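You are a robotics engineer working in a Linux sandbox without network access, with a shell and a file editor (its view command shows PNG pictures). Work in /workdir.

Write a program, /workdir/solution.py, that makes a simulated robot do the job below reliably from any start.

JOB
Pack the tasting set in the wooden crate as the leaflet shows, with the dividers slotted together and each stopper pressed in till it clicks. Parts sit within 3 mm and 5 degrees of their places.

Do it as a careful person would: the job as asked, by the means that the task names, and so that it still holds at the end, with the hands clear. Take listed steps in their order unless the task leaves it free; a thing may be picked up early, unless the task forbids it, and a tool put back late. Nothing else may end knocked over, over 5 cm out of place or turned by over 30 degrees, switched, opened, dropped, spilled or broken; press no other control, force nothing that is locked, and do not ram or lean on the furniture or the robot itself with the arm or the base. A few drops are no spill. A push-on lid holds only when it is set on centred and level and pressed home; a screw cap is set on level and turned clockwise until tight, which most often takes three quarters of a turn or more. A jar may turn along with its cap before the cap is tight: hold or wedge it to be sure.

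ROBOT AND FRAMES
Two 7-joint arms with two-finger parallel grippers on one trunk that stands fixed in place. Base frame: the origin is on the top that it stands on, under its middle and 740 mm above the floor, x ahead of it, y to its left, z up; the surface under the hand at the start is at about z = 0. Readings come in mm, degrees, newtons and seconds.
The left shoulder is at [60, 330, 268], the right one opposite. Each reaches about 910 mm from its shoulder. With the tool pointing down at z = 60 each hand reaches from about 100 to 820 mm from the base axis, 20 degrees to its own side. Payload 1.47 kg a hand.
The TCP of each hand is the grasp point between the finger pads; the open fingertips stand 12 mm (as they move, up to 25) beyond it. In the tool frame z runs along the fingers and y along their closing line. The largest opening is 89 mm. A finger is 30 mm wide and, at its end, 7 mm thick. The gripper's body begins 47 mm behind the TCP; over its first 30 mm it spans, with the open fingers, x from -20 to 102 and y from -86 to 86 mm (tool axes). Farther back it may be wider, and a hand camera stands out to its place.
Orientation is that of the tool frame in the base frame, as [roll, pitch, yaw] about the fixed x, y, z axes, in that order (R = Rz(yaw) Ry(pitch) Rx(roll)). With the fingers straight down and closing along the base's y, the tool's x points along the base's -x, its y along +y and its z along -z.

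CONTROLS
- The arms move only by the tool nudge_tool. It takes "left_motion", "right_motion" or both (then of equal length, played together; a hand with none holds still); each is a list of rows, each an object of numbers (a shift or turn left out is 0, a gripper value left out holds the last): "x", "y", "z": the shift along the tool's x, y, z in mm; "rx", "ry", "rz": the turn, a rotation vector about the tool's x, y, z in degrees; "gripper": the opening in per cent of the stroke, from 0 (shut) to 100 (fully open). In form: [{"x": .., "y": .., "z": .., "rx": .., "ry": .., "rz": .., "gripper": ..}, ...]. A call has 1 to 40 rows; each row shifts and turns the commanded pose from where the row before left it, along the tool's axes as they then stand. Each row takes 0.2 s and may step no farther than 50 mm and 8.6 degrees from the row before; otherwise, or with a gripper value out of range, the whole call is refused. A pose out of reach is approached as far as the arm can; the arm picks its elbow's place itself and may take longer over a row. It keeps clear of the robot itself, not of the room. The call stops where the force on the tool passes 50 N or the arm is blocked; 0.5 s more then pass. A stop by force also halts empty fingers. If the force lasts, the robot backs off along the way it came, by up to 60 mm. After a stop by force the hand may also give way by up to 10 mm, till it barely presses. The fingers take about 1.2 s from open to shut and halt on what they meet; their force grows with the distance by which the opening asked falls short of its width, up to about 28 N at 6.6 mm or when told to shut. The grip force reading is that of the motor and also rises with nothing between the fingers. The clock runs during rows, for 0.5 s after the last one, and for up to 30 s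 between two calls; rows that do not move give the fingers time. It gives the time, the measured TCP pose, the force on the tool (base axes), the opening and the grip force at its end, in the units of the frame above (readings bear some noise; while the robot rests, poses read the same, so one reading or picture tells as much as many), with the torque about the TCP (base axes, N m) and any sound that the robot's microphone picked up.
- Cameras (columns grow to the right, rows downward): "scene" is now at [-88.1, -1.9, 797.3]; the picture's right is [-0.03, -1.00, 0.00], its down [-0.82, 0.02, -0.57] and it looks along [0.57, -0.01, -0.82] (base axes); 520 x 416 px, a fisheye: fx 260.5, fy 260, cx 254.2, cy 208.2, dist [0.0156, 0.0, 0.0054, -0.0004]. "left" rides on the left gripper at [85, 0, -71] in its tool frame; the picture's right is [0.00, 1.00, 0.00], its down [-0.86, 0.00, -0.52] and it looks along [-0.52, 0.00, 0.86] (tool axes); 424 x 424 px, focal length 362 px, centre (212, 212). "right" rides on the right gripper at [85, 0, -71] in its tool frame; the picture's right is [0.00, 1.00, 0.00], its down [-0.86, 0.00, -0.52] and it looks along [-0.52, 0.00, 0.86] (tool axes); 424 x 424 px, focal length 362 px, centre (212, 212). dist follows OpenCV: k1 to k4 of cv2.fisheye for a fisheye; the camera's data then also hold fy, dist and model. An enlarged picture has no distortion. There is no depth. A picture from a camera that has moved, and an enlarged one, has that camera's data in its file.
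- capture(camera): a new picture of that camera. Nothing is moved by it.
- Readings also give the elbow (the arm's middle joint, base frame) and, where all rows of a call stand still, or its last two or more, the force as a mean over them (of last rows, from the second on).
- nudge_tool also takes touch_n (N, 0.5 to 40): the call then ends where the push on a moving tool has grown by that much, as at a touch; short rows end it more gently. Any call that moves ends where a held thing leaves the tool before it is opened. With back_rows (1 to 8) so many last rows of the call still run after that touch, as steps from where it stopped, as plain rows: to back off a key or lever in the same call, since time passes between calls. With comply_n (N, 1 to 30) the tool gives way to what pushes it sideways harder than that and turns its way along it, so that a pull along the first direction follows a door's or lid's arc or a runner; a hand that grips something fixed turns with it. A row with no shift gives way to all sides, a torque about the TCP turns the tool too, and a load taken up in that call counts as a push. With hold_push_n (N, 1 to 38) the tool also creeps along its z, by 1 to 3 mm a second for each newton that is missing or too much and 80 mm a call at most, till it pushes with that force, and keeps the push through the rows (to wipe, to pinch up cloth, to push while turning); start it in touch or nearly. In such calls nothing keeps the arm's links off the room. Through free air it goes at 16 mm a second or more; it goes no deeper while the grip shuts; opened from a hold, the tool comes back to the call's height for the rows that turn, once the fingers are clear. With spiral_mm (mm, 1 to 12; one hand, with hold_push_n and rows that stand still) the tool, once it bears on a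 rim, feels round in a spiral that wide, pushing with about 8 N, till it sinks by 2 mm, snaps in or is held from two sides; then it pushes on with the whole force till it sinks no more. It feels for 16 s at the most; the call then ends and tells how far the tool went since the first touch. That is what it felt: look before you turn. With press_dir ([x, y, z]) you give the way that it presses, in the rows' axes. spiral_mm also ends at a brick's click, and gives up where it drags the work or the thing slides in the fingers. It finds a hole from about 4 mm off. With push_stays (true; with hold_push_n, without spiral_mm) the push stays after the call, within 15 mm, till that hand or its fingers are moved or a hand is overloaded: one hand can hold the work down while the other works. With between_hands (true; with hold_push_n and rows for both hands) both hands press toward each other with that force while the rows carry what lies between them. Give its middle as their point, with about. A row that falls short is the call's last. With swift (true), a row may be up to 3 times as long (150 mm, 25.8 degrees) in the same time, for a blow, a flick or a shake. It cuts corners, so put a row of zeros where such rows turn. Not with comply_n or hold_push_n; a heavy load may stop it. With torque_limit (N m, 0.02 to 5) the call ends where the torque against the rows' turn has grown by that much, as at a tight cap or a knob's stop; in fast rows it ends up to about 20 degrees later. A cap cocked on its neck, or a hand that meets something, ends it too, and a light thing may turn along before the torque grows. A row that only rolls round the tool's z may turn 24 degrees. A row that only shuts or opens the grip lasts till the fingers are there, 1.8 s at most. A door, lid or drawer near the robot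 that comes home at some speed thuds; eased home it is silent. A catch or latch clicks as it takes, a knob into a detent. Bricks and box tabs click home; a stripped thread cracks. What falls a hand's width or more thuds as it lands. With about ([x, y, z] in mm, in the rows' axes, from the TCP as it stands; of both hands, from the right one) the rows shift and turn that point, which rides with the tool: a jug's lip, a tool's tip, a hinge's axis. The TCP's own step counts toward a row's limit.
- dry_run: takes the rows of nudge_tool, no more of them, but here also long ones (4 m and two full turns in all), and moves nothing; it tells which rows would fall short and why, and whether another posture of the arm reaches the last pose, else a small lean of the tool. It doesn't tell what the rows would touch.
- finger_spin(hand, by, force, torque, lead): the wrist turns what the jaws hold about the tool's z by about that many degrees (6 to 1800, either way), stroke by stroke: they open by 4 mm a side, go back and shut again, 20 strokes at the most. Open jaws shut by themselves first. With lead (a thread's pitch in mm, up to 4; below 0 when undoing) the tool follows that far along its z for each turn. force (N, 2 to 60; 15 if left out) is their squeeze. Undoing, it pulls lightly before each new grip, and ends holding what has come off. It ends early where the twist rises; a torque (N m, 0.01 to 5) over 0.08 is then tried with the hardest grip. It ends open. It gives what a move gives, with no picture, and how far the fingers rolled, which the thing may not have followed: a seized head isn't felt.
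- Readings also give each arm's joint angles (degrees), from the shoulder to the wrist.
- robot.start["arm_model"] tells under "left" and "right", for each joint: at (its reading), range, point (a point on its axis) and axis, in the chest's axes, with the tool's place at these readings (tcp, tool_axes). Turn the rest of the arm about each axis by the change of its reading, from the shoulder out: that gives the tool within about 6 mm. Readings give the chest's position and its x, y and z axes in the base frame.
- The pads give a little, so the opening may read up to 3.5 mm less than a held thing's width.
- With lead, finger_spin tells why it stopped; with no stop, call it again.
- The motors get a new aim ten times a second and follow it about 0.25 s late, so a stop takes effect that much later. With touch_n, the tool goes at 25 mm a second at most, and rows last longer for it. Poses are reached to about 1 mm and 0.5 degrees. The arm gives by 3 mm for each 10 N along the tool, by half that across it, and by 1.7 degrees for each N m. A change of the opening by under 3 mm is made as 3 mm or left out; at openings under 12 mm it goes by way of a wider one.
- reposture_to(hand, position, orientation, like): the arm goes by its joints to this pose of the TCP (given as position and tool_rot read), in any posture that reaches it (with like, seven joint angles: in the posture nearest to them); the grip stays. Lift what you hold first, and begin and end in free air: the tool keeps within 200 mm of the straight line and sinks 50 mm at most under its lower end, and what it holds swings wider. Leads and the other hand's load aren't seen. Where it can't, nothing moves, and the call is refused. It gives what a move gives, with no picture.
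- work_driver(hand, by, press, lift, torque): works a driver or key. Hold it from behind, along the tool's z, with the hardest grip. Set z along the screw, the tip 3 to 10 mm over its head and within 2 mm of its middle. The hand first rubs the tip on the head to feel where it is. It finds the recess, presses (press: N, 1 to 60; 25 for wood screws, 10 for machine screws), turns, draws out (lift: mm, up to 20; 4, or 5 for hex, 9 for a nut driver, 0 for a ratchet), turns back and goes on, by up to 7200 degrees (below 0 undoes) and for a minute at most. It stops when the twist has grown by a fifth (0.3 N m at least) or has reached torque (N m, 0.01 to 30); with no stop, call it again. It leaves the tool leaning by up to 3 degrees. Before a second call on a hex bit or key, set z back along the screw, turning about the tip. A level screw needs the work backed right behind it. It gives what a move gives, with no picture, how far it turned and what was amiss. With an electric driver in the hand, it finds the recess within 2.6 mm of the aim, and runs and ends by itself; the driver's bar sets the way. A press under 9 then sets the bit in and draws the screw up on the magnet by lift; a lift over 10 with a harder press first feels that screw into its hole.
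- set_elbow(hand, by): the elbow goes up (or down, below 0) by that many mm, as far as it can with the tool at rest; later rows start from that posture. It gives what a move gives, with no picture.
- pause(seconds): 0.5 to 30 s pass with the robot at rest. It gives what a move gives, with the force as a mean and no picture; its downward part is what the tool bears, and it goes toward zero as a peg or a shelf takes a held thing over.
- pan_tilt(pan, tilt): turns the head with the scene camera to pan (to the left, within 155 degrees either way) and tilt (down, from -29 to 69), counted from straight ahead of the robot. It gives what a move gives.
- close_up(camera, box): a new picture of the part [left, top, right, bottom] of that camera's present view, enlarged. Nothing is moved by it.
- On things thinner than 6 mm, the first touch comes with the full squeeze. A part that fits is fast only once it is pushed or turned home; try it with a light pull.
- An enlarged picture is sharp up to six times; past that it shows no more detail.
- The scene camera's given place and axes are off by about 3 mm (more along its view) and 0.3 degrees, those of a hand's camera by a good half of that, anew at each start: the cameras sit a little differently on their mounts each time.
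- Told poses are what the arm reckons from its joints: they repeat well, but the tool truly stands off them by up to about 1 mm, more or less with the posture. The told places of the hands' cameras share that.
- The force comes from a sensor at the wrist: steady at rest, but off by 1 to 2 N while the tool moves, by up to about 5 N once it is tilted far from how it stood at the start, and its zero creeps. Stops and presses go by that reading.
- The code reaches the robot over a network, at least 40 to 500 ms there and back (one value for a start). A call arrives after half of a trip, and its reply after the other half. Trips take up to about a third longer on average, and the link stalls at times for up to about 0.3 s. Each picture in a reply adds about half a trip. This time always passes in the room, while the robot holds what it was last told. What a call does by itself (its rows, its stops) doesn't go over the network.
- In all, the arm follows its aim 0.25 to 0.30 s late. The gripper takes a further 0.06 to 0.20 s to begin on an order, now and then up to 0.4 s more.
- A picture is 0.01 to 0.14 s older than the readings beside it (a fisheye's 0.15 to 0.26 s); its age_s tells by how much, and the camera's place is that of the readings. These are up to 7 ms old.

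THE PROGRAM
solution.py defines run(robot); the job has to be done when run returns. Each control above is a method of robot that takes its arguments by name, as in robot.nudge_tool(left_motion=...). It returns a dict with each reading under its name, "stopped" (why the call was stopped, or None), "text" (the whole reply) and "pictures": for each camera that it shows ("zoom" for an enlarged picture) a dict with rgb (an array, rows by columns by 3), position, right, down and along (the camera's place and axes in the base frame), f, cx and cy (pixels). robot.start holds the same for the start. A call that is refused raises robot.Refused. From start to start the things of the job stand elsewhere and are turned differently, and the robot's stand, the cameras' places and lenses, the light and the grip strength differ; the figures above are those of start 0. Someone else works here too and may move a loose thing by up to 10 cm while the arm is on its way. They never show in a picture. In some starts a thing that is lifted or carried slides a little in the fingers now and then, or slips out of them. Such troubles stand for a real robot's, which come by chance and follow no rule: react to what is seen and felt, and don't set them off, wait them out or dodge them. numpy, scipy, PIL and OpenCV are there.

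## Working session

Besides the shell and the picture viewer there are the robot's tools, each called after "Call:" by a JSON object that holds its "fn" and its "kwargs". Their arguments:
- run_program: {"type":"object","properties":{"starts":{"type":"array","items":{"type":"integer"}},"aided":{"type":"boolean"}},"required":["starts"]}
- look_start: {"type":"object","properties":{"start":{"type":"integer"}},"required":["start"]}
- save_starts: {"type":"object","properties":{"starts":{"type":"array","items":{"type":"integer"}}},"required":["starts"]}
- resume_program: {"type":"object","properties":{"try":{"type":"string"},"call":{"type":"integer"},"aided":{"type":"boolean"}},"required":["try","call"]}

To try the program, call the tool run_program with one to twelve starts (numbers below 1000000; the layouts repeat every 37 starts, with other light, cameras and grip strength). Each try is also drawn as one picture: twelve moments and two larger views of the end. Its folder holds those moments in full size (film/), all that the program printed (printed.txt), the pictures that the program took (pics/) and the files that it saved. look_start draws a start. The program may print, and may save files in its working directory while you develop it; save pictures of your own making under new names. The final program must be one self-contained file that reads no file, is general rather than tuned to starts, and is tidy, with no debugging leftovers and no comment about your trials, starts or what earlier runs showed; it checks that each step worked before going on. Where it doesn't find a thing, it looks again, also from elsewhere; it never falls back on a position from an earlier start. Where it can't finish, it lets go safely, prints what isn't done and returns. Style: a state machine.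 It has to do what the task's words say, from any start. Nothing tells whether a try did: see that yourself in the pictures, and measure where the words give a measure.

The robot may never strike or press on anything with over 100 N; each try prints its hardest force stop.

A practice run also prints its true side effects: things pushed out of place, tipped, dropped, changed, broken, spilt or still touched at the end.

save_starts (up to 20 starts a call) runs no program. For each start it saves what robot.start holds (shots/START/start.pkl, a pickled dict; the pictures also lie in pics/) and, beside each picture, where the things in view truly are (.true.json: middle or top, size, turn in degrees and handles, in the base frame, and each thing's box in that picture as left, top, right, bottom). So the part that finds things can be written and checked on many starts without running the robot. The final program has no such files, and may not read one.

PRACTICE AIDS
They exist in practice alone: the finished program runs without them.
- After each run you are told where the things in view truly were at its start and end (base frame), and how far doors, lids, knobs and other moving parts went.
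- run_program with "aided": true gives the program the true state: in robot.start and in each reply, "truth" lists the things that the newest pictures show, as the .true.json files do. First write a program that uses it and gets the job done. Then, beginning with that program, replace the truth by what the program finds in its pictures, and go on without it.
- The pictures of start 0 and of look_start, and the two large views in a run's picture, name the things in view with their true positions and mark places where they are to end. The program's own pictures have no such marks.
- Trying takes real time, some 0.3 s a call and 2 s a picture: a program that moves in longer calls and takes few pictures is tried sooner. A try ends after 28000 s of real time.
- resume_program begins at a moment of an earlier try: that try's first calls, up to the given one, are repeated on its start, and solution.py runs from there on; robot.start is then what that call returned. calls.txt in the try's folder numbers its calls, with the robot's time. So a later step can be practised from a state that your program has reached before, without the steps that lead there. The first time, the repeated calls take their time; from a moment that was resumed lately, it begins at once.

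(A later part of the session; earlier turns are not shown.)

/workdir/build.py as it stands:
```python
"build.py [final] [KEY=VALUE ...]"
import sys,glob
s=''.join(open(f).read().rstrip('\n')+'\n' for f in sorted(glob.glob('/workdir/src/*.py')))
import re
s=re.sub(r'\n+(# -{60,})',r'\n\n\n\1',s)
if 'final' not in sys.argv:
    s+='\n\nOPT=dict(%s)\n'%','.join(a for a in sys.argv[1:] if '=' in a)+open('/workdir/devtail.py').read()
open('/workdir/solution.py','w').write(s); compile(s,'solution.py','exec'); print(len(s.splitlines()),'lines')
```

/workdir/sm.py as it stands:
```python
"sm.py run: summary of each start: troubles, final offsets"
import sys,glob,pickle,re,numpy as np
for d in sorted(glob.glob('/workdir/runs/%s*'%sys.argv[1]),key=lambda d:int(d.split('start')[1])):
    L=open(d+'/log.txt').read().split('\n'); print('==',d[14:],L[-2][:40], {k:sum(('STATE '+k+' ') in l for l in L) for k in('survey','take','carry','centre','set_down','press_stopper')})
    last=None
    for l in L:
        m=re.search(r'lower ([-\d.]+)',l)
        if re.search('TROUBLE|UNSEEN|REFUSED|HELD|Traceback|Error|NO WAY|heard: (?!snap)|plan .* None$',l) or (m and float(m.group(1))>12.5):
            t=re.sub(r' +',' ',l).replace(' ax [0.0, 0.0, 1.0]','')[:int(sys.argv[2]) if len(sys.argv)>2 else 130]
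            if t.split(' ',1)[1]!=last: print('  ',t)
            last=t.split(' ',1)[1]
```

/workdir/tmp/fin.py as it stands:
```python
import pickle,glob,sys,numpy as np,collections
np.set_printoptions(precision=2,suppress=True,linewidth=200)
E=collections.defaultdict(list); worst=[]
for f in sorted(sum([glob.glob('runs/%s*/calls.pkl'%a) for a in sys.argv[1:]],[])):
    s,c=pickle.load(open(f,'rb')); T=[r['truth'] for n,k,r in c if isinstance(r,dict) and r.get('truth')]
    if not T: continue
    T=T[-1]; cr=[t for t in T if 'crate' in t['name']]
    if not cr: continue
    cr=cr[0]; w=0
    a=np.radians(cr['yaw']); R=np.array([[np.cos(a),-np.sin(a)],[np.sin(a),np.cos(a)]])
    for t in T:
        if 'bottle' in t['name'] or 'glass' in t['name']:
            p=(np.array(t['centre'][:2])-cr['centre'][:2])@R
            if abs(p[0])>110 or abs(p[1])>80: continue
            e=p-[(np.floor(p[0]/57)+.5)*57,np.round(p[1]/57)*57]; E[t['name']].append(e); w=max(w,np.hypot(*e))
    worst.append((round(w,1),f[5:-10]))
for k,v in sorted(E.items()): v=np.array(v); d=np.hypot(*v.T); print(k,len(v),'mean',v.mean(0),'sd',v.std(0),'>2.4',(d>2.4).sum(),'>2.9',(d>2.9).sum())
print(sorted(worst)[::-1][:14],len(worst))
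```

```bash
cd /workdir; cat src/f_dividers.py src/i_arm.py
```

```text
# ---------------------------------------------------------------- dividers

LONG, SHORT, DIVIDER_HEIGHT, DIVIDER_THICKNESS = 231.0, 166.0, 45.0, 3.0
SLOT_WIDTH, SLOT_MOUTH = 4.2, 10.0
RACK_AT = np.array([-265.0, 0, 0])       # about there, in the mat's frame
RAIL_HALF, RAIL_HEIGHT, RAIL_OFFSET, RACK_PITCH = np.array([8.0, 92.0]), 12.0, 40.0, 40.0
RACK_SLOTS = RACK_PITCH * np.arange(-2, 3)
RAIL_EDGES = mirrored(rectangle(RAIL_HALF, RAIL_HEIGHT, 4) + [RAIL_OFFSET, 0, 0, 0, 0, 0], 0)
DIVIDER_FIT = 0.2    # the score of a standing divider that is really there
FALLEN_FIT = 0.3     # and of a fallen one; twice that leaves no doubt


def top_edges(length, spacing):
    """The long edges of a divider's top. Its frame lies at the middle of its foot, with x along it."""
    edges = mirrored(line((-length / 2, DIVIDER_THICKNESS / 2, DIVIDER_HEIGHT),
                          (length / 2, DIVIDER_THICKNESS / 2, DIVIDER_HEIGHT), Y, spacing), 1)
    from_slot = np.abs(edges[:, :1] - [-PITCH, 0, PITCH]).min(1)
    return edges[from_slot > SLOT_MOUTH / 2] if length == LONG else edges


def divider_score(views, length, p, R, mm):
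    """How clearly a standing divider shows: by its bright top, and by its ends against the mat."""
    x, top = length / 2, DIVIDER_HEIGHT
    tips = mirrored(line((x, -1, top), (x, 1, top), X, 0.7), 0)
    ends = mirrored(line((x, 0, 8), (x, 0, top), X, 4), 0)
    return (0.6 * bright_steps(views, top_edges(length, 4 * max(mm, 2)), p, R, min(mm, 2))
            + 0.15 * bright_steps(views, tips, p, R, mm) - 0.25 * grey_steps(views, ends, p, R, mm))


@dataclass(eq=False)
class Divider:
    length: float
    pose: Pose
    fallen: bool = False

    def __str__(self):
        return "long divider" if self.length == LONG else "short divider"

    @property
    def p(self):
        return self.pose.p

    @property
    def middle(self):
        return self.pose.out(DIVIDER_HEIGHT / 2 * Z)

    def frames(self, _):
        return self.pose.R @ about_z(np.array([0, math.pi]))

    def moved(self, pose):
        return replace(self, pose=pose @ self.pose)

    def skin(self, margin=0.0):
        half = self.length / 2 + margin
        return self.pose.out(box_points((-half, half), (-margin, margin), (-margin, DIVIDER_HEIGHT + margin), 15))

    def distance(self, points):
        return box_distance(self.pose.into(points) - DIVIDER_HEIGHT / 2 * Z,
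                            np.array([self.length, DIVIDER_THICKNESS, DIVIDER_HEIGHT]) / 2)


def fit_divider(views, divider, sizes=(2.0, 0.8)):
    pose, value = fit_flat(lambda p, R, mm: divider_score(views, divider.length, p, R, mm),
                           as_row(divider.pose), MAT_TOP, sizes, 100)
    return replace(divider, pose=pose), value


def find_rails(views, mat):
    """The frame of the rack, from its two rails and the tops of the dividers in its slots."""
    tops = np.vstack([top_edges(SHORT, 16) + [0, slot, 0, 0, 0, 0] for slot in RACK_SLOTS])

    def score(p, R, mm):
        return bright_steps(views, RAIL_EDGES, p, R, mm) + 1.5 * bright_steps(views, tops, p, R, min(mm, 2))
    x, y, _ = mat.out(RACK_AT)
    row = grid_search(lambda rows: score(*flat_poses(rows, MAT_TOP), 3), x + np.arange(-45, 46, 1.5),
                      y + np.arange(-24, 25, 3), mat.yaw + np.radians([-1.5, 0, 1.5]))
    return fit_flat(score, row, MAT_TOP, (3, 1.5, 0.8), 90)[0]


def fit_in_slot(views, rack, slot, length):
    """The divider of this length that fits best in a slot of the rack, and its score."""
    along, across, _ = grid_search(lambda rows: divider_score(views, length, rack.out(rows), np.tile(rack.R, (len(rows), 1, 1)), 3),
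                                   np.arange(-60, 61, 3.0), slot + np.arange(-4.5, 5, 1.5), [0.0])
    divider, value = fit_divider(views, Divider(length, rack @ flat_pose(along, across, 0, 0)))
    return divider, value * (abs(rack.into(divider.p)[1] - slot) < 7)


def find_dividers(views, rack, lengths):
    """Those of the dividers of these lengths that stand in the rack. A long one also fits as a short one, so it gets a lead."""
    fits = [{length: fit_in_slot(views, rack, slot, length) for length in set(lengths)} for slot in RACK_SLOTS]
    gains = np.array([[fit[length][1] + 0.06 * (length == LONG) - DIVIDER_FIT for length in lengths] for fit in fits]).clip(0)
    return [fits[i][lengths[k]][0] for i, k in zip(*linear_sum_assignment(gains, maximize=True)) if gains[i, k] > 0]


def shows_seated(view, divider):
    """Whether the top of a divider shows where it is when seated."""
    p = divider.p + np.arange(-2, 2.1, 0.5)[:, None] * divider.pose.R[:, 1]
    return bright_steps([view], top_edges(divider.length, 6), p, np.tile(divider.pose.R, (len(p), 1, 1)), 1.5).max() > 0.3


@lru_cache(None)
def face_marks(length, spacing):
    """Around a divider's middle: its outline, the sides of its slots, and points all over its face."""
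    a, b = length / 2, DIVIDER_HEIGHT / 2
    slots, up = ([-PITCH, 0, PITCH], 1) if length == LONG else ([-PITCH / 2, PITCH / 2], -1)
    return (np.vstack([mirrored(line((5 - a, 0, b), (a - 5, 0, b), Z, spacing), 2),
                       mirrored(line((a, 0, 6 - b), (a, 0, b - 6), X, spacing / 3), 0)]),
            np.vstack([line((x + side * SLOT_WIDTH / 2, 0, 3 * up), (x + side * SLOT_WIDTH / 2, 0, 15 * up), -side * X, 4)
                       for x in slots for side in (-1, 1)]),
            np.array([(x, 0, z * up) for x in np.linspace(10 - a, a - 10, round(length / spacing / 1.5)) for z in (-15, -5, 14)
                      if z < 0 or np.abs(x - np.array(slots)).min() > 9]))


def fallen_score(views, length, p, R, mm):
    """How clearly a divider shows with its middle at these poses: as a plain wooden face with an outline and slots."""
    outline, slots, face = face_marks(length, 6 * max(mm, 1.5))
    total = 0
    for view in views:
        blur, reach = reach_for(view, p[0], mm)
        for edges, weight in [(outline, 1.0)] + [(slots, 0.6)] * (mm < 3):
            total = total + weight * strength(view.steps(view.colour(blur), *placed(edges, p, R), reach)).mean(1)
        pixels = view.project(face @ R.swapaxes(-1, -2) + p[:, None])
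        colour, grey, seen = (view.read(image, pixels) for image in (view.colour(min(blur, 1.6)), view.greyness(blur), view.free))
        plain = (colour * seen[..., None]).sum(1, keepdims=True) / seen.sum(1).clip(1e-6)[:, None, None]
        total = total - ((0.6 * strength(colour - plain) + 0.5 * grey) * seen).mean(1)
    return total / len(views)


def fit_fallen(views, divider, shift, swing, sizes=(2.5, 1.5, 0.8)):
    """Fit a divider in any pose. It may shift by about each row of shift and swing by about each row of swing."""
    def poses(rows):
        return divider.middle + rows[:, :len(shift)] @ shift, turn(rows[:, len(shift):] @ swing) @ divider.pose.R
    row = np.zeros(len(shift) + len(swing))
    for k, mm in enumerate(sizes):
        row, value = maximise(lambda rows: fallen_score(views, divider.length, *poses(rows), mm) - 0.003 * (rows ** 2).sum(1),
                              row, np.full(len(row), 0.5 ** k), 8, 20 * len(row))
    (p,), (R,) = poses(row[None])
    seen = replace(divider, pose=Pose(p - DIVIDER_HEIGHT / 2 * R[:, 2], R))
    return seen, value / max(np.mean([view.sees(seen.skin()) for view in views]), 0.6)


def row_poses(rows):
    """Places and turns for rows of x, y, z, roll, pitch and yaw."""
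    return rows[:, :3], Rotation.from_euler("xyz", rows[:, 3:]).as_matrix()


def in_parts(function, rows):
    return np.concatenate([function(part) for part in np.array_split(rows, len(rows) // 4000 + 1)])


def come_to_rest(rows, length, solid_distance):
    """The rows of dividers' middles, each with the height and pitch at which it lies lowest on what is below it."""
    low, high, step = rows[:, :2].min(0) - length / 2 - 10, rows[:, :2].max(0) + length / 2 + 10, 4.0
    grid = np.stack(np.meshgrid(*map(np.arange, [*low, 1], [*high, RIM + 2], [step] * 3), indexing="ij"), -1)
    heights = (grid[..., 2] * (solid_distance(grid) < step / 2)).max(-1)
    along, pitches = np.linspace(-length / 2, length / 2, round(length / 7)), np.radians(np.arange(-36, 37, 2))[:, None]
    face = along[:, None, None] * X + np.linspace(-0.5, 0.5, 5)[:, None] * DIVIDER_HEIGHT * Z

    def rest(part):
        p, R = row_poses(part * [1, 1, 0, 1, 0, 1])
        points = p[:, None, None] + face @ R.swapaxes(1, 2)[:, None]
        i, k = np.moveaxis(np.round((points[..., :2] - low) / step).astype(int), -1, 0)
        profile = (heights[i, k] - points[..., 2]).max(-1)[:, None]
        lifts = ((profile + along * np.tan(pitches)) * (np.abs(along) <= length / 2 * np.cos(pitches))).max(-1)
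        return np.column_stack([p[:, :2], lifts.min(1), part[:, 3], pitches[lifts.argmin(1), 0], part[:, 5]])
    return in_parts(rest, rows)


def search_fallen(views, near, solid_distance, attempt):
    """The best pose of a divider that has fallen near there: many are drawn, and the best unlike ones are bred ever finer."""
    rng, count, length = np.random.default_rng(attempt), 120000, near.length
    rows = np.column_stack([near.middle[:2] + rng.normal(0, rng.choice([35, 80], (count, 1)), (count, 2)).clip(-160, 160),
                            rng.uniform(3, RIM + 15, count), rng.uniform(-UP, UP, count),
                            rng.normal(0, rng.choice([0.08, 0.3], count)), rng.normal(near.pose.yaw, rng.choice([0.15, 0.9], count))])
    rows[count // 3:] = come_to_rest(rows[count // 3:], length, solid_distance)      # the others may be wedged
    body, scale = face_marks(length, 16)[0], np.array([1, 1, 1, 18, length / 2, length / 2])

    def merit(part):
        p, R = row_poses(part)
        misfit = np.abs(solid_distance(placed(body, p, R)[0]).min(1) - DIVIDER_THICKNESS / 2)       # in its support, or above it
        return fallen_score(views, length, p, R, mm) - 0.015 * (misfit - mm / 2).clip(0)
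    for mm, kept, apart in ((8, 3000, 10), (6, 1500, 10), (4, 600, 10), (2.5, 200, 10), (2, 60, 10), (1.5, 4, 40)):
        rows = rows[np.argsort(-in_parts(merit, rows))]
        best = rows[np.sort(np.unique(np.round(rows * scale / apart), axis=0, return_index=True)[1])[:kept]]
        if mm == 4:     # from here on its slots count, so it is also tried one slot farther and upside down
            along = np.pad(PITCH * row_poses(best[:100])[1][:, :, 0], ((0, 0), (0, 3)))
            best = np.vstack([best, best[:100] + along, best[:100] - along])
            best = np.vstack([best, best + [0, 0, 0, math.pi, 0, 0]])
        rows = np.vstack([best, rng.normal(np.repeat(best, 6, 0), 0.6 * mm / scale)])
    return max((fit_fallen(views, Divider(length, Pose(p - DIVIDER_HEIGHT / 2 * R[:, 2], R), True),
                           R.T * [[4], [2], [2]], R.T * [[rad(6)], [rad(1)], [rad(1)]]) for p, R in zip(*row_poses(best))),
               key=lambda fit: fit[1])


DIVIDER_SEATS = ([Divider(LONG, flat_pose(0, y, CRATE_FLOOR, 0)) for y in (PITCH / 2, -PITCH / 2)]
                 + [Divider(SHORT, flat_pose(x, 0, CRATE_FLOOR, math.pi / 2)) for x in (0, PITCH, -PITCH)])


def grid_edges(seats):
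    """The edges of the crate's rim and of the dividers that sit in it."""
    return np.vstack([CRATE_EDGES] + [np.hstack(placed(top_edges(seat.length, 7), seat.pose.p, seat.pose.R)) for seat in seats])


# ---------------------------------------------------------------- arms and cameras

class Trouble(Exception):
    """A step didn't go as planned."""


GIVE = 1.2      # N for each mm that the tool is sent into something firm


def as_step(change):
    return dict(zip(("x", "y", "z", "rx", "ry", "rz"), map(float, [*change.p, *np.degrees(rotvec(change.R))])))


def snapped(start, pose):
    """The arm goes by whole steps of 1 mm and half a degree: the nearest to a pose that they lead to."""
    def whole(change, step):
        return np.where(np.abs(change) > 0.65 * step, np.round(change / step) * step, 0.0)
    return Pose(start.p + whole(pose.p - start.p, 1.0), turn(whole(rotvec(pose.R @ start.R.T), rad(0.5))) @ start.R)


def steps_along(start, poses, mm, degrees=8.0):
    """Rows that lead through the poses, with a rest at each sharp corner."""
    rows, direction = [], None
    for pose in poses:
        shift = pose.p - start.p
        if dist(shift) > 5:
            if direction is not None and unit(shift) @ direction < 0.7:
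                rows += [{}, {}]
            direction = unit(shift)
        count = math.ceil(max(dist(shift) / mm, start.angle_to(pose) / rad(degrees)) - 1e-6)
        way = [start.towards(pose, part) for part in np.linspace(0, 1, count + 1)]
        rows += [as_step(a.inverse() @ b) for a, b in zip(way, way[1:])]
        start = pose
    return rows


class Arms:
    def __init__(self, robot):
        self.robot, self.readings = robot, robot.start

    def tool(self, hand):
        return Pose(np.array(self.readings[f"{hand}_position"], float),
                    Rotation.from_euler("xyz", self.readings[f"{hand}_tool_rot"], degrees=True).as_matrix())

    def joints(self, hand):
        return np.radians(self.readings[f"{hand}_joint angles"])

    def gap(self, hand):
        return self.readings[f"{hand}_finger_gap"]

    def force(self, hand):
        return np.array(self.readings[f"{hand}_wrist_force"], float)

    def play(self, hand, rows, touch=None):
        """Run rows; tells whether a touch ended them."""
        for first in range(0, len(rows), 40):
            self.readings = self.robot.nudge_tool(**{f"{hand}_motion": rows[first:first + 40]}, **({"touch_n": touch} if touch else {}))
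            stop = self.readings["stopped"]
            if stop and touch and "as much as was asked" in stop:
                return True
            if stop:
                raise Trouble(stop)
        return False

    def hindrance(self, hand, poses):
        """What would keep the arm from going through the poses, if anything."""
        picks = np.unique(np.r_[0, 1, np.linspace(0, len(poses) - 1, 36).astype(int), len(poses) - 2].clip(0, len(poses) - 1))
        rows = steps_along(self.tool(hand), [poses[i] for i in picks], 4000, 170)
        rows = [row for row in rows if row]
        text = self.robot.dry_run(**{f"{hand}_motion": rows})["text"] if rows else ""
        return "" if "every row is in reach" in text else text

    def move(self, hand, poses, mm=45.0, touch=None, gap=None):
        start = self.tool(hand)
        rows = steps_along(start, [*poses[:-1], snapped(start, poses[-1])], mm) + [{}]
        if gap is not None:
            rows[0] = dict(rows[0], gripper=100 * gap / STROKE)
        return self.play(hand, rows, touch)

    def reach(self, hand, pose, touch=None):
        """Make up what the tool is short of a pose, and come to rest."""
        for _ in range(2):
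            tool = self.tool(hand)
            if not steps_along(tool, [snapped(tool, pose)], 25.0):
                return False
            if self.move(hand, [pose], 25.0, touch):
                return True
        if dist(self.tool(hand).p, pose.p) > 3:
            raise Trouble("the arm falls short")
        return False

    def shift(self, hand, shifts):
        """Shift the tool's aim, which lies beyond the tool while that bears on something."""
        R = self.tool(hand).R
        self.play(hand, [as_step(Pose(shift @ R, np.eye(3))) for shift in shifts] + [{}])

    def grip(self, hand, gap):
        self.play(hand, [{"gripper": 100 * gap / STROKE}, {}, {}])

    def rest(self):
        self.readings = self.robot.pause(seconds=0.5)

    def raise_elbow(self, hand, q):
        """Bring the elbow back up, if it has sagged from where it is in that posture."""
        sag = forward(hand, q)[2][3, 2] - self.readings[f"{hand}_elbow"][2]
        if sag > 15:
            self.readings = self.robot.set_elbow(hand=hand, by=float(sag))

    def reposture(self, hand, q):
        """Go to a posture by the joints; tells whether the robot found a way."""
        p, R = forward(hand, q)[:2]
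        try:
            self.readings = self.robot.reposture_to(hand=hand, position=p.tolist(), like=np.degrees(q).tolist(),
                                                    orientation=Rotation.from_matrix(R).as_euler("xyz", degrees=True).tolist())
        except self.robot.Refused:
            return False
        if self.readings["stopped"]:
            raise Trouble(self.readings["stopped"])
        return flip_of(self.joints(hand)) == flip_of(q)


@dataclass
class Shot:
    """A picture, and how the arms stood."""
    camera: str
    picture: dict
    joints: dict
    tools: dict
    gaps: dict


class Eyes:
    def __init__(self, robot, arms):
        self.robot, self.arms = robot, arms
        self.plain = dict(robot.start["pictures"])       # each camera's last picture that was not enlarged
        self.casts = {camera: np.zeros(2) for camera in self.plain}
        self.mounts = {hand: arms.tool(hand).inverse() @ View(self.plain[hand]).pose for hand in SIDE}
        self.head = None
        self.correction = None                           # of the scene camera's pose, as the head now stands

    def turn_head(self, pan, tilt):
        if self.head != (pan, tilt):
            self.head, self.correction = (pan, tilt), None
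            self.arms.readings = self.robot.pan_tilt(pan=pan, tilt=tilt)
            self.arms.rest()
            self.shoot("scene")

    def shoot(self, camera, at=None, half=0.0):
        """Take a picture; with a point, an enlarged one that reaches about that far around it."""
        if at is None:
            picture = self.plain[camera] = self.robot.capture(camera=camera)["pictures"][camera]
        else:
            plain = View(self.plain[camera])
            if camera in SIDE:
                plain.pose = self.arms.tool(camera) @ self.mounts[camera]
            size = np.array(plain.free.shape[::-1], float)
            reach = min(half * plain.f / dist(at, plain.pose.p), size.min() / 2)
            centre = plain.project(at).clip(reach, size - reach)
            picture = self.robot.close_up(camera=camera, box=[*map(float, centre - reach), *map(float, centre + reach)])["pictures"]["zoom"]
        return Shot(camera, picture, *({hand: read(hand) for hand in SIDE} for read in (self.arms.joints, self.arms.tool, self.arms.gap)))

    def develop(self, shot):
        view = View(shot.picture, self.casts[shot.camera])
        if shot.camera in SIDE:
            view.pose = shot.tools[shot.camera] @ self.mounts[shot.camera]
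        elif self.correction:
            view.pose = self.correction @ view.pose
        hide_robot(view, shot.joints, shot.tools, shot.gaps, shot.camera)
        return view

    def look(self, camera, at=None, half=0.0):
        return self.develop(self.shoot(camera, at, half))

    def calibrate(self, shots):
        """Learn a camera's colour cast and, for a hand with open fingers, its true place; gives the views."""
        camera = shots[0].camera
        self.casts[camera] = np.median([colour_cast(shot.picture["rgb"]) for shot in shots], axis=0)
        if camera in SIDE:
            views = [View(shot.picture, self.casts[camera]) for shot in shots]
            for view in views:
                view.pose = self.mounts[camera]
            self.mounts[camera] = self.mounts[camera].shifted(calibrate_mount(views)[0])
        return [self.develop(shot) for shot in shots]
```

```bash
cd /workdir; python3 build.py most=10; python3 -c "import black" ; python3 -c "import yapf"; python3 -c "import pyflakes"; python3 -c "import pycodestyle"
```

```text
2869 lines
Traceback (most recent call last):
  File "<string>", line 1, in <module>
    import black
ModuleNotFoundError: No module named 'black'
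Traceback (most recent call last):
  File "<string>", line 1, in <module>
    import yapf
ModuleNotFoundError: No module named 'yapf'
Traceback (most recent call last):
  File "<string>", line 1, in <module>
    import pyflakes
ModuleNotFoundError: No module named 'pyflakes'
Traceback (most recent call last):
  File "<string>", line 1, in <module>
    import pycodestyle
ModuleNotFoundError: No module named 'pycodestyle'
```

Call:
{"fn": "run_program", "kwargs": {"starts": [229,230,231,232,233,234,235,236], "aided": true}}

```text
start 229: the program ran to its end; ended at 2100 s after 1347 calls; force stops 0; side effects: none; picture: runs/045_start229/film.png
truly, at the start (base frame, mm): wooden crate middle [365.0, 130.0, 35.0], turned -90.0 degrees; long divider middle [405.0, 398.0, 32.0], turned -90.0 degrees; long divider middle [445.0, 398.0, 32.0], turned -90.0 degrees; short divider middle [285.0, 390.0, 32.0], turned -90.0 degrees; short divider middle [325.0, 390.0, 32.0], turned -90.0 degrees; short divider middle [365.0, 390.0, 32.0], turned -90.0 degrees; blue bottle middle [411.0, -350.0, 24.0], turned 172.0 degrees; blue shot glass middle [117.0, -103.0, 30.0], turned 41.0 degrees; blue shot glass middle [357.0, -106.0, 39.0], turned 90.0 degrees; blue shot glass middle [444.0, -170.0, 39.0], turned 90.0 degrees; green bottle middle [494.0, -254.0, 57.0], turned -121.0 degrees; green shot glass middle [260.0, -188.0, 39.0], turned -90.0 degrees; green shot glass middle [357.0, -42.0, 39.0], turned 90.0 degrees; green shot glass middle [560.0, -143.0, 20.0], turned 89.0 degrees; orange bottle middle [206.0, -340.0, 22.0], turned 175.0 degrees; orange shot glass middle [444.0, -42.0, 39.0], turned 90.0 degrees
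truly, at the end (base frame, mm): wooden crate middle [366.0, 130.0, 35.0], turned -90.0 degrees; long divider middle [395.0, 129.0, 38.0], turned -90.0 degrees; long divider middle [338.0, 129.0, 38.0], turned -90.0 degrees; short divider middle [366.0, 186.0, 38.0], turned 180.0 degrees; short divider middle [366.0, 129.0, 38.0], turned 180.0 degrees; short divider middle [367.0, 72.0, 38.0], turned -180.0 degrees; blue bottle middle [423.0, 217.0, 63.0], turned -162.0 degrees; blue shot glass middle [424.0, 46.0, 45.0], turned 60.0 degrees; blue shot glass middle [422.0, 160.0, 45.0], turned 90.0 degrees; blue shot glass middle [424.0, 102.0, 45.0], turned 166.0 degrees; green bottle middle [367.0, 216.0, 63.0], turned -122.0 degrees; green shot glass middle [367.0, 103.0, 45.0], turned -75.0 degrees; green shot glass middle [366.0, 159.0, 45.0], turned 97.0 degrees; green shot glass middle [367.0, 45.0, 45.0], turned 64.0 degrees; orange bottle middle [308.0, 216.0, 63.0], turned -169.0 degrees; orange shot glass middle [309.0, 159.0, 45.0], turned 45.0 degrees
Trouble in state take: the fingers didn't get hold of the green glass
Trouble in state take: stopped in row 5 (right hand): the held thing left the tool; the commanded pose is now the measured one
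The tasting set is packed.
calls 1347 clock 2100.5 cpu 144

start 230: the program ran to its end; ended at 1615 s after 1087 calls; force stops 0; side effects: none; picture: runs/045_start230/film.png
truly, at the start (base frame, mm): wooden crate middle [365.0, 80.0, 35.0], turned -90.0 degrees; long divider middle [405.0, 348.0, 32.0], turned -90.0 degrees; long divider middle [445.0, 348.0, 32.0], turned -90.0 degrees; short divider middle [285.0, 340.0, 32.0], turned -90.0 degrees; short divider middle [325.0, 340.0, 32.0], turned -90.0 degrees; short divider middle [365.0, 340.0, 32.0], turned -90.0 degrees; blue bottle middle [357.0, -284.0, 57.0], turned 90.0 degrees; blue shot glass middle [270.0, -92.0, 39.0], turned 90.0 degrees; blue shot glass middle [357.0, -156.0, 39.0], turned 90.0 degrees; blue shot glass middle [444.0, -244.0, 39.0], turned 158.0 degrees; green bottle middle [463.0, -379.0, 22.0], turned 6.0 degrees; green shot glass middle [98.0, -209.0, 30.0], turned -80.0 degrees; green shot glass middle [357.0, -92.0, 39.0], turned 90.0 degrees; green shot glass middle [475.0, -157.0, 39.0], turned 134.0 degrees; orange bottle middle [277.0, -157.0, 57.0], turned 82.0 degrees; orange shot glass middle [444.0, -92.0, 39.0], turned 90.0 degrees
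truly, at the end (base frame, mm): wooden crate middle [367.0, 81.0, 35.0], turned -90.0 degrees; long divider middle [396.0, 82.0, 38.0], turned -90.0 degrees; long divider middle [339.0, 82.0, 38.0], turned -90.0 degrees; short divider middle [368.0, 138.0, 38.0], turned -180.0 degrees; short divider middle [368.0, 81.0, 38.0], turned -180.0 degrees; short divider middle [368.0, 25.0, 38.0], turned 180.0 degrees; blue bottle middle [425.0, 166.0, 63.0], turned 90.0 degrees; blue shot glass middle [425.0, 109.0, 45.0], turned 90.0 degrees; blue shot glass middle [425.0, 53.0, 45.0], turned 75.0 degrees; blue shot glass middle [425.0, -5.0, 45.0], turned 158.0 degrees; green bottle middle [368.0, 168.0, 63.0], turned 5.0 degrees; green shot glass middle [368.0, -4.0, 45.0], turned -5.0 degrees; green shot glass middle [367.0, 109.0, 45.0], turned 135.0 degrees; green shot glass middle [367.0, 53.0, 45.0], turned 149.0 degrees; orange bottle middle [310.0, 167.0, 63.0], turned 81.0 degrees; orange shot glass middle [311.0, 110.0, 45.0], turned 150.0 degrees
Trouble in state take: the stopper isn't seen where it was
The tasting set is packed.
calls 1087 clock 1614.9 cpu 96

start 231: the program ran to its end; ended at 1559 s after 1059 calls; force stops 0; side effects: none; picture: runs/045_start231/film.png
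truly, at the start (base frame, mm): wooden crate middle [365.0, 80.0, 35.0], turned -90.0 degrees; long divider middle [405.0, 348.0, 32.0], turned -90.0 degrees; long divider middle [445.0, 348.0, 32.0], turned -90.0 degrees; short divider middle [285.0, 340.0, 32.0], turned -90.0 degrees; short divider middle [325.0, 340.0, 32.0], turned -90.0 degrees; short divider middle [365.0, 340.0, 32.0], turned -90.0 degrees; blue bottle middle [567.0, -270.0, 22.0], turned -85.0 degrees; blue shot glass middle [253.0, -218.0, 39.0], turned 5.0 degrees; blue shot glass middle [357.0, -156.0, 39.0], turned 90.0 degrees; blue shot glass middle [444.0, -220.0, 39.0], turned 90.0 degrees; green bottle middle [406.0, -303.0, 57.0], turned 149.0 degrees; green shot glass middle [144.0, -103.0, 30.0], turned -117.0 degrees; green shot glass middle [357.0, -92.0, 39.0], turned 90.0 degrees; green shot glass middle [444.0, -156.0, 39.0], turned 90.0 degrees; orange bottle middle [216.0, -302.0, 57.0], turned -60.0 degrees; orange shot glass middle [470.0, -77.0, 39.0], turned -2.0 degrees
truly, at the end (base frame, mm): wooden crate middle [365.0, 80.0, 35.0], turned -90.0 degrees; long divider middle [393.0, 79.0, 38.0], turned -90.0 degrees; long divider middle [336.0, 79.0, 38.0], turned -90.0 degrees; short divider middle [365.0, 136.0, 38.0], turned 179.0 degrees; short divider middle [364.0, 79.0, 38.0], turned 179.0 degrees; short divider middle [364.0, 22.0, 38.0], turned 180.0 degrees; blue bottle middle [424.0, 167.0, 63.0], turned 42.0 degrees; blue shot glass middle [422.0, -5.0, 45.0], turned 50.0 degrees; blue shot glass middle [423.0, 109.0, 45.0], turned 90.0 degrees; blue shot glass middle [423.0, 52.0, 45.0], turned 90.0 degrees; green bottle middle [365.0, 167.0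, 63.0], turned 148.0 degrees; green shot glass middle [365.0, -4.0, 45.0], turned -26.0 degrees; green shot glass middle [365.0, 108.0, 45.0], turned 86.0 degrees; green shot glass middle [365.0, 52.0, 45.0], turned 75.0 degrees; orange bottle middle [309.0, 166.0, 63.0], turned -59.0 degrees; orange shot glass middle [308.0, 108.0, 45.0], turned 42.0 degrees
Trouble in state take: the fingers didn't get hold of the green glass
The tasting set is packed.
calls 1059 clock 1559.4 cpu 84

start 232: the program ran to its end; ended at 1847 s after 1200 calls; force stops 0; side effects: none; picture: runs/045_start232/film.png
truly, at the start (base frame, mm): wooden crate middle [315.0, 80.0, 35.0], turned -90.0 degrees; long divider middle [355.0, 348.0, 32.0], turned -90.0 degrees; long divider middle [395.0, 348.0, 32.0], turned -90.0 degrees; short divider middle [235.0, 340.0, 32.0], turned -90.0 degrees; short divider middle [275.0, 340.0, 32.0], turned -90.0 degrees; short divider middle [315.0, 340.0, 32.0], turned -90.0 degrees; blue bottle middle [327.0, -394.0, 27.0], turned -176.0 degrees; blue shot glass middle [83.0, -116.0, 30.0], turned -94.0 degrees; blue shot glass middle [307.0, -156.0, 39.0], turned 90.0 degrees; blue shot glass middle [518.0, -299.0, 20.0], turned -76.0 degrees; green bottle middle [394.0, -284.0, 57.0], turned 90.0 degrees; green shot glass middle [184.0, -101.0, 39.0], turned 178.0 degrees; green shot glass middle [307.0, -92.0, 39.0], turned 90.0 degrees; green shot glass middle [394.0, -156.0, 39.0], turned 90.0 degrees; orange bottle middle [220.0, -284.0, 57.0], turned 90.0 degrees; orange shot glass middle [394.0, -92.0, 39.0], turned 90.0 degrees
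truly, at the end (base frame, mm): wooden crate middle [316.0, 81.0, 35.0], turned -90.0 degrees; long divider middle [345.0, 81.0, 38.0], turned -90.0 degrees; long divider middle [288.0, 81.0, 38.0], turned -90.0 degrees; short divider middle [317.0, 138.0, 38.0], turned -180.0 degrees; short divider middle [316.0, 81.0, 38.0], turned 180.0 degrees; short divider middle [317.0, 25.0, 38.0], turned 180.0 degrees; blue bottle middle [373.0, 167.0, 63.0], turned -166.0 degrees; blue shot glass middle [374.0, 53.0, 45.0], turned -79.0 degrees; blue shot glass middle [373.0, 111.0, 45.0], turned 105.0 degrees; blue shot glass middle [372.0, -4.0, 45.0], turned -40.0 degrees; green bottle middle [317.0, 167.0, 63.0], turned 92.0 degrees; green shot glass middle [317.0, 54.0, 45.0], turned 163.0 degrees; green shot glass middle [316.0, 110.0, 45.0], turned 90.0 degrees; green shot glass middle [316.0, -4.0, 45.0], turned 75.0 degrees; orange bottle middle [259.0, 168.0, 63.0], turned 90.0 degrees; orange shot glass middle [259.0, 110.0, 45.0], turned 105.0 degrees
Trouble in state take: stopped in row 5 (right hand): the held thing left the tool; the commanded pose is now the measured one
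The tasting set is packed.
calls 1200 clock 1847.0 cpu 110

start 233: the program ran to its end; ended at 2133 s after 1385 calls; force stops 0; side effects: none; picture: runs/045_start233/film.png
truly, at the start (base frame, mm): wooden crate middle [365.0, 30.0, 35.0], turned -90.0 degrees; long divider middle [405.0, 298.0, 32.0], turned -90.0 degrees; long divider middle [445.0, 298.0, 32.0], turned -90.0 degrees; short divider middle [285.0, 290.0, 32.0], turned -90.0 degrees; short divider middle [325.0, 290.0, 32.0], turned -90.0 degrees; short divider middle [365.0, 290.0, 32.0], turned -90.0 degrees; blue bottle middle [374.0, -443.0, 25.0], turned 11.0 degrees; blue shot glass middle [178.0, -163.0, 30.0], turned 145.0 degrees; blue shot glass middle [357.0, -206.0, 39.0], turned 90.0 degrees; blue shot glass middle [556.0, -272.0, 20.0], turned -91.0 degrees; green bottle middle [441.0, -366.0, 57.0], turned 173.0 degrees; green shot glass middle [207.0, -327.0, 39.0], turned 179.0 degrees; green shot glass middle [332.0, -136.0, 39.0], turned -168.0 degrees; green shot glass middle [444.0, -206.0, 39.0], turned 90.0 degrees; orange bottle middle [298.0, -447.0, 26.0], turned -176.0 degrees; orange shot glass middle [421.0, -137.0, 39.0], turned 153.0 degrees
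truly, at the end (base frame, mm): wooden crate middle [365.0, 31.0, 35.0], turned -90.0 degrees; long divider middle [395.0, 30.0, 38.0], turned -90.0 degrees; long divider middle [337.0, 30.0, 38.0], turned -90.0 degrees; short divider middle [366.0, 87.0, 38.0], turned 180.0 degrees; short divider middle [366.0, 30.0, 38.0], turned 180.0 degrees; short divider middle [366.0, -27.0, 38.0], turned 180.0 degrees; blue bottle middle [424.0, 116.0, 63.0], turned -21.0 degrees; blue shot glass middle [422.0, 2.0, 45.0], turned -111.0 degrees; blue shot glass middle [423.0, 59.0, 45.0], turned 90.0 degrees; blue shot glass middle [424.0, -55.0, 45.0], turned 56.0 degrees; green bottle middle [365.0, 116.0, 63.0], turned 177.0 degrees; green shot glass middle [365.0, -55.0, 45.0], turned 135.0 degrees; green shot glass middle [366.0, 59.0, 45.0], turned 131.0 degrees; green shot glass middle [366.0, 1.0, 45.0], turned 75.0 degrees; orange bottle middle [309.0, 117.0, 63.0], turned 160.0 degrees; orange shot glass middle [309.0, 59.0, 45.0], turned 168.0 degrees
Trouble in state take: the fingers met something on their way to the blue bottle
Trouble in state take: the orange bottle isn't seen where it was
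Trouble in state carry: stopped in row 5 (right hand): the held thing left the tool; the commanded pose is now the measured one
Trouble in state take: stopped in row 5 (right hand): the held thing left the tool; the commanded pose is now the measured one
The tasting set is packed.
calls 1385 clock 2132.6 cpu 167

start 234: the program ran to its end; ended at 1822 s after 1129 calls; force stops 0; side effects: none; picture: runs/045_start234/film.png
truly, at the start (base frame, mm): wooden crate middle [365.0, 130.0, 35.0], turned -90.0 degrees; long divider middle [405.0, 398.0, 32.0], turned -90.0 degrees; long divider middle [445.0, 398.0, 32.0], turned -90.0 degrees; short divider middle [285.0, 390.0, 32.0], turned -90.0 degrees; short divider middle [325.0, 390.0, 32.0], turned -90.0 degrees; short divider middle [365.0, 390.0, 32.0], turned -90.0 degrees; blue bottle middle [351.0, -263.0, 57.0], turned -67.0 degrees; blue shot glass middle [247.0, -91.0, 39.0], turned -84.0 degrees; blue shot glass middle [357.0, -106.0, 39.0], turned 90.0 degrees; blue shot glass middle [444.0, -170.0, 39.0], turned 90.0 degrees; green bottle middle [474.0, -265.0, 57.0], turned 104.0 degrees; green shot glass middle [270.0, -170.0, 39.0], turned 90.0 degrees; green shot glass middle [357.0, -42.0, 39.0], turned 90.0 degrees; green shot glass middle [444.0, -106.0, 39.0], turned 90.0 degrees; orange bottle middle [150.0, -267.0, 22.0], turned -92.0 degrees; orange shot glass middle [444.0, -42.0, 39.0], turned 90.0 degrees
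truly, at the end (base frame, mm): wooden crate middle [365.0, 131.0, 35.0], turned -90.0 degrees; long divider middle [393.0, 130.0, 38.0], turned -90.0 degrees; long divider middle [336.0, 130.0, 38.0], turned -90.0 degrees; short divider middle [365.0, 187.0, 38.0], turned 180.0 degrees; short divider middle [365.0, 131.0, 38.0], turned -180.0 degrees; short divider middle [364.0, 73.0, 38.0], turned -180.0 degrees; blue bottle middle [422.0, 217.0, 63.0], turned -66.0 degrees; blue shot glass middle [422.0, 103.0, 45.0], turned -9.0 degrees; blue shot glass middle [422.0, 158.0, 45.0], turned 23.0 degrees; blue shot glass middle [422.0, 46.0, 45.0], turned 90.0 degrees; green bottle middle [366.0, 218.0, 63.0], turned 103.0 degrees; green shot glass middle [365.0, 45.0, 45.0], turned 15.0 degrees; green shot glass middle [365.0, 160.0, 45.0], turned 75.0 degrees; green shot glass middle [365.0, 102.0, 45.0], turned 105.0 degrees; orange bottle middle [308.0, 217.0, 63.0], turned -124.0 degrees; orange shot glass middle [309.0, 159.0, 45.0], turned 104.0 degrees
Trouble in state take: the stopper isn't seen where it was
Trouble in state take: the fingers didn't get hold of the blue glass
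The tasting set is packed.
calls 1129 clock 1821.5 cpu 92

start 235: the program ran to its end; ended at 1986 s after 1296 calls; force stops 0; side effects: none; picture: runs/045_start235/film.png
truly, at the start (base frame, mm): wooden crate middle [315.0, 80.0, 35.0], turned -90.0 degrees; long divider middle [355.0, 348.0, 32.0], turned -90.0 degrees; long divider middle [395.0, 348.0, 32.0], turned -90.0 degrees; short divider middle [235.0, 340.0, 32.0], turned -90.0 degrees; short divider middle [275.0, 340.0, 32.0], turned -90.0 degrees; short divider middle [315.0, 340.0, 32.0], turned -90.0 degrees; blue bottle middle [307.0, -284.0, 57.0], turned 90.0 degrees; blue shot glass middle [220.0, -92.0, 39.0], turned 90.0 degrees; blue shot glass middle [307.0, -156.0, 39.0], turned 90.0 degrees; blue shot glass middle [394.0, -220.0, 39.0], turned 90.0 degrees; green bottle middle [440.0, -317.0, 57.0], turned 155.0 degrees; green shot glass middle [93.0, -218.0, 30.0], turned 170.0 degrees; green shot glass middle [307.0, -92.0, 39.0], turned 90.0 degrees; green shot glass middle [509.0, -209.0, 20.0], turned -100.0 degrees; orange bottle middle [201.0, -380.0, 22.0], turned 2.0 degrees; orange shot glass middle [381.0, -122.0, 39.0], turned -36.0 degrees
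truly, at the end (base frame, mm): wooden crate middle [318.0, 81.0, 35.0], turned -90.0 degrees; long divider middle [347.0, 81.0, 38.0], turned -90.0 degrees; long divider middle [290.0, 81.0, 38.0], turned -90.0 degrees; short divider middle [319.0, 138.0, 38.0], turned 180.0 degrees; short divider middle [318.0, 82.0, 38.0], turned -180.0 degrees; short divider middle [319.0, 24.0, 38.0], turned 180.0 degrees; blue bottle middle [376.0, 165.0, 63.0], turned 90.0 degrees; blue shot glass middle [375.0, 109.0, 45.0], turned 90.0 degrees; blue shot glass middle [375.0, 53.0, 45.0], turned 149.0 degrees; blue shot glass middle [375.0, -5.0, 45.0], turned 89.0 degrees; green bottle middle [319.0, 166.0, 63.0], turned 149.0 degrees; green shot glass middle [318.0, 52.0, 45.0], turned 170.0 degrees; green shot glass middle [318.0, 109.0, 45.0], turned 90.0 degrees; green shot glass middle [318.0, -6.0, 45.0], turned -98.0 degrees; orange bottle middle [260.0, 167.0, 63.0], turned 139.0 degrees; orange shot glass middle [261.0, 110.0, 45.0], turned -36.0 degrees
Trouble in state take: stopped in row 5 (left hand): the held thing left the tool; the commanded pose is now the measured one
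The tasting set is packed.
calls 1296 clock 1985.8 cpu 106

start 236: the program ran to its end; ended at 1683 s after 1023 calls; force stops 0; side effects: none; picture: runs/045_start236/film.png
truly, at the start (base frame, mm): wooden crate middle [365.0, 130.0, 35.0], turned -90.0 degrees; long divider middle [405.0, 398.0, 32.0], turned -90.0 degrees; long divider middle [445.0, 398.0, 32.0], turned -90.0 degrees; short divider middle [285.0, 390.0, 32.0], turned -90.0 degrees; short divider middle [325.0, 390.0, 32.0], turned -90.0 degrees; short divider middle [365.0, 390.0, 32.0], turned -90.0 degrees; blue bottle middle [367.0, -259.0, 57.0], turned -110.0 degrees; blue shot glass middle [99.0, -57.0, 30.0], turned 125.0 degrees; blue shot glass middle [357.0, -106.0, 39.0], turned 90.0 degrees; blue shot glass middle [486.0, -104.0, 39.0], turned -89.0 degrees; green bottle middle [464.0, -240.0, 57.0], turned 150.0 degrees; green shot glass middle [254.0, -68.0, 39.0], turned 65.0 degrees; green shot glass middle [357.0, -42.0, 39.0], turned 90.0 degrees; green shot glass middle [422.0, -109.0, 39.0], turned -171.0 degrees; orange bottle middle [269.0, -347.0, 22.0], turned -175.0 degrees; orange shot glass middle [444.0, -42.0, 39.0], turned 90.0 degrees
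truly, at the end (base frame, mm): wooden crate middle [366.0, 130.0, 35.0], turned -90.0 degrees; long divider middle [395.0, 129.0, 38.0], turned -90.0 degrees; long divider middle [338.0, 129.0, 38.0], turned -90.0 degrees; short divider middle [366.0, 185.0, 38.0], turned 180.0 degrees; short divider middle [367.0, 129.0, 38.0], turned 180.0 degrees; short divider middle [367.0, 73.0, 38.0], turned -180.0 degrees; blue bottle middle [423.0, 215.0, 63.0], turned -110.0 degrees; blue shot glass middle [423.0, 45.0, 45.0], turned -10.0 degrees; blue shot glass middle [423.0, 158.0, 45.0], turned 90.0 degrees; blue shot glass middle [423.0, 101.0, 45.0], turned -89.0 degrees; green bottle middle [366.0, 216.0, 63.0], turned 150.0 degrees; green shot glass middle [366.0, 100.0, 45.0], turned 80.0 degrees; green shot glass middle [366.0, 159.0, 45.0], turned 120.0 degrees; green shot glass middle [365.0, 44.0, 45.0], turned -171.0 degrees; orange bottle middle [309.0, 217.0, 63.0], turned 135.0 degrees; orange shot glass middle [309.0, 158.0, 45.0], turned 75.0 degrees
Trouble in state take: the fingers didn't get hold of the orange glass
The tasting set is packed.
calls 1023 clock 1682.6 cpu 83
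```

```bash
cd /workdir; python3 tmp/fin.py 045; python3 sm.py 045 170 | cut -c1-170 | head -120
```

```text
blue bottle 8 mean [-0.12  0.75] sd [0.99 0.83] >2.4 1 >2.9 0
blue shot glass 24 mean [-0.17  0.37] sd [0.75 0.7 ] >2.4 0 >2.9 0
green bottle 8 mean [-0.62  0.63] sd [0.78 0.48] >2.4 0 >2.9 0
green shot glass 24 mean [0.   0.21] sd [0.87 0.5 ] >2.4 0 >2.9 0
orange bottle 8 mean [-0.75  0.  ] sd [0.43 0.71] >2.4 0 >2.9 0
orange shot glass 8 mean [-0.    0.38] sd [0.5  0.48] >2.4 0 >2.9 0
[(np.float64(2.5), '045_start231'), (np.float64(2.1), '045_start233'), (np.float64(1.8), '045_start235'), (np.float64(1.8), '045_start234'), (np.float64(1.8), '045_start232'), (np.float64(1.8), '045_start230'), (np.float64(1.8), '045_start229'), (np.float64(1.5), '045_start236')] 8
== 045_start229 1347/2100   REPOSTURE right {'survey': 3, 'take': 33, 'carry': 27, 'centre': 0, 'set_down': 7, 'press_stopper': 3}
   148/282 lower 43.7 xy [ 0.3 -0.1] F [0.1, 0.9, 0.3]
   232/407 HELD short divider [365.4 185.7 133. ] yaw -179.8 changed 0.5 err [-0.6 1.7 5.5] tilt 1 gap 2.8
   316/540 lower 17.1 xy [0.7 0. ] F [0.3, 0.6, -0.4]
   374/628 plan blue bottle [ 411.2 -350.9 22.4] ax [-0.09, -1.0, 0.04] None
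   377/638 NO WAY [ 205.7 -346.4 100.1]
   384/655 plan blue bottle [ 411.2 -350.9 22.4] ax [-0.09, -1.0, 0.04] None
   417/748 NO WAY [ 206.5 -337.9 103.7]
   428/772 plan blue bottle [ 411.2 -350.9 22.4] ax [-0.09, -1.0, 0.04] None
   532/962 HELD orange bottle [ 561.7 -262.2 90.3] ax [-0.71, -0.71, 0.01] changed 1.3 err [ 1.7 1.8 -0.7] tilt 90 gap 43.2
   573/1023 plan blue bottle [ 411.2 -350.9 22.4] ax [-0.09, -1.0, 0.04] None
   840/1378 TROUBLE take the fingers didn't get hold of the green glass
   1017/1614 TROUBLE take stopped in row 5 (right hand): the held thing left the tool; the commanded pose is now the measured one
   1147/1803 HELD blue glass [424.8 45.3 115.6] ax [-0.01, -0.01, 1.0] changed 0.7 err [ 0.8 0.3 -5.4] tilt 1 gap 41.6
   1276/2002 HELD green glass [ 421.1 -157.3 97. ] ax [-0.02, -1.0, 0.03] changed 0.4 err [ 0.1 3.7 -1. ] tilt 87 gap 43.6
   1283/2012 HELD green glass [ 334.5 -204.8 109.1] ax [0.0, -0.0, 1.0] changed 0.4 err [-0.5 -0.8 -3.9] tilt 1 gap 43.6
   1311/2048 HELD green glass [366.7 45.1 115.3] ax [-0.0, 0.0, 1.0] changed 0.1 err [-0.3 0.1 -6.7] tilt 1 gap 41.6
== 045_start230 1087/1615   REPOSTURE right {'survey': 2, 'take': 26, 'carry': 23, 'centre': 2, 'set_down': 3, 'press_stopper': 3}
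   175/317 lower 42.6 xy [ 0.1 -0.1] F [-0.6, 0.2, -0.6]
   226/395 lower 42.9 xy [-0.1 0.4] F [-1.3, 0.2, 0.1]
   274/478 lower 44.0 xy [-0. 0.1] F [0.7, 0.3, -0.9]
   322/547 lower 44.6 xy [0.1 0.4] F [0.2, 0.1, -0.8]
   425/701 HELD green bottle [ 463.6 -377.5 91.1] ax [0.1, -1.0, -0.01] changed 0.4 err [ 0.6 2.5 -0.9] tilt 90 gap 43.3
   551/872 TROUBLE take the stopper isn't seen where it was
   958/1414 NO WAY [ 108.1 -127.4 102. ]
== 045_start231 1059/1559   REPOSTURE right {'survey': 2, 'take': 24, 'carry': 23, 'centre': 1, 'set_down': 2, 'press_stopper': 3}
   175/308 lower 43.5 xy [0.7 0.2] F [1.0, 1.6, 1.1]
   223/385 lower 16.3 xy [ 0.6 -0.2] F [0.5, 1.1, 0.3]
   416/675 NO WAY [ 532.9 -485.8 110.9]
   664/992 TROUBLE take the fingers didn't get hold of the green glass
   942/1383 NO WAY [ 252.6 -219.5 150.2]
== 045_start232 1200/1847   REPOSTURE right {'survey': 2, 'take': 30, 'carry': 26, 'centre': 0, 'set_down': 6, 'press_stopper': 3}
   183/340 HELD long divider [354.5 348.4 78.9] yaw 90.0 changed 0.5 err [-0.5 0.4 4.4] tilt 0 gap 2.9
   188/346 HELD long divider [343.1 80.7 132.5] yaw 90.1 changed 0.5 err [ 0.1 -0.3 4. ] tilt 0 gap 2.9
   230/413 HELD short divider [315.2 137.8 132.6] yaw -0.0 changed 0.6 err [-0.8 -0.2 5.1] tilt 0 gap 2.9
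   234/420 lower 47.2 xy [0.1 0.2] F [-0.5, 0.0, -0.3]
   484/806 TROUBLE take stopped in row 5 (right hand): the held thing left the tool; the commanded pose is now the measured one
   547/916 NO WAY [ 597. -566.7 103.2]
   1053/1611 NO WAY [ 17.2 -178.4 125.6]
== 045_start233 1385/2133   REPOSTURE right {'survey': 5, 'take': 33, 'carry': 27, 'centre': 0, 'set_down': 6, 'press_stopper': 3}
   318/523 HELD short divider [365.3 -27.1 132.4] yaw -179.7 changed 0.7 err [-0.7 -0.1 5.9] tilt 0 gap 2.9
   378/623 TROUBLE take the fingers met something on their way to the blue bottle
   441/736 NO WAY [ 352.4 -431. 102.2]
   449/752 plan blue bottle [ 374.9 -442.6 23.4] ax [0.09, -0.99, 0.04] None
   457/771 TROUBLE take the orange bottle isn't seen where it was
   514/871 plan blue bottle [ 375.2 -442.5 23.4] ax [0.1, -0.99, 0.04] None
   688/1158 ['heard: thud']
   688/1158 TROUBLE carry stopped in row 5 (right hand): the held thing left the tool; the commanded pose is now the measured one
   1127/1754 TROUBLE take stopped in row 5 (right hand): the held thing left the tool; the commanded pose is now the measured one
== 045_start234 1129/1822   REPOSTURE right {'survey': 3, 'take': 24, 'carry': 22, 'centre': 1, 'set_down': 2, 'press_stopper': 3}
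   215/410 HELD short divider [363.9 187. 133.3] yaw 180.0 changed 0.3 err [-0.1 0. 2.8] tilt 0 gap 2.9
   409/737 HELD orange bottle [ 530.4 -309.5 92.9] ax [-0.0, 1.0, 0.01] changed 0.7 err [ 0.4 2.5 -1.1] tilt 94 gap 43.5
   561/970 TROUBLE take the stopper isn't seen where it was
   810/1347 TROUBLE take the fingers didn't get hold of the blue glass
== 045_start235 1296/1986   REPOSTURE right {'survey': 2, 'take': 24, 'carry': 23, 'centre': 4, 'set_down': 3, 'press_stopper': 3}
   140/261 HELD long divider [287.5 81.9 132.6] yaw 90.1 changed 0.4 err [ 0.5 -0.1 5.1] tilt 0 gap 2.9
   185/327 lower 41.3 xy [-0.2 0. ] F [-0.4, 0.3, -0.3]
   259/441 TROUBLE take stopped in row 5 (left hand): the held thing left the tool; the commanded pose is now the measured one
   360/624 plan short divider [275.7 340.3 26.3] yaw 90.3 None
   430/770 HELD short divider [316.8 81.1 133. ] yaw 0.2 changed 1.1 err [-1.2 0.1 9.5] tilt 0 gap 2.9
   435/778 lower 50.5 xy [-0.9 0.1] F [-1.7, 0.5, -0.5]
   486/859 lower 41.8 xy [ 0. -0.3] F [0.1, 0.4, -0.2]
== 045_start236 1023/1683   REPOSTURE right {'survey': 2, 'take': 23, 'carry': 22, 'centre': 0, 'set_down': 2, 'press_stopper': 3}
   154/320 lower 43.5 xy [ 1.1 -0.2] F [-0.7, 2.6, 1.1]
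   282/534 lower 41.6 xy [ 0.7 -0.1] F [-1.0, 0.1, 0.2]
   911/1459 TROUBLE take the fingers didn't get hold of the orange glass
```

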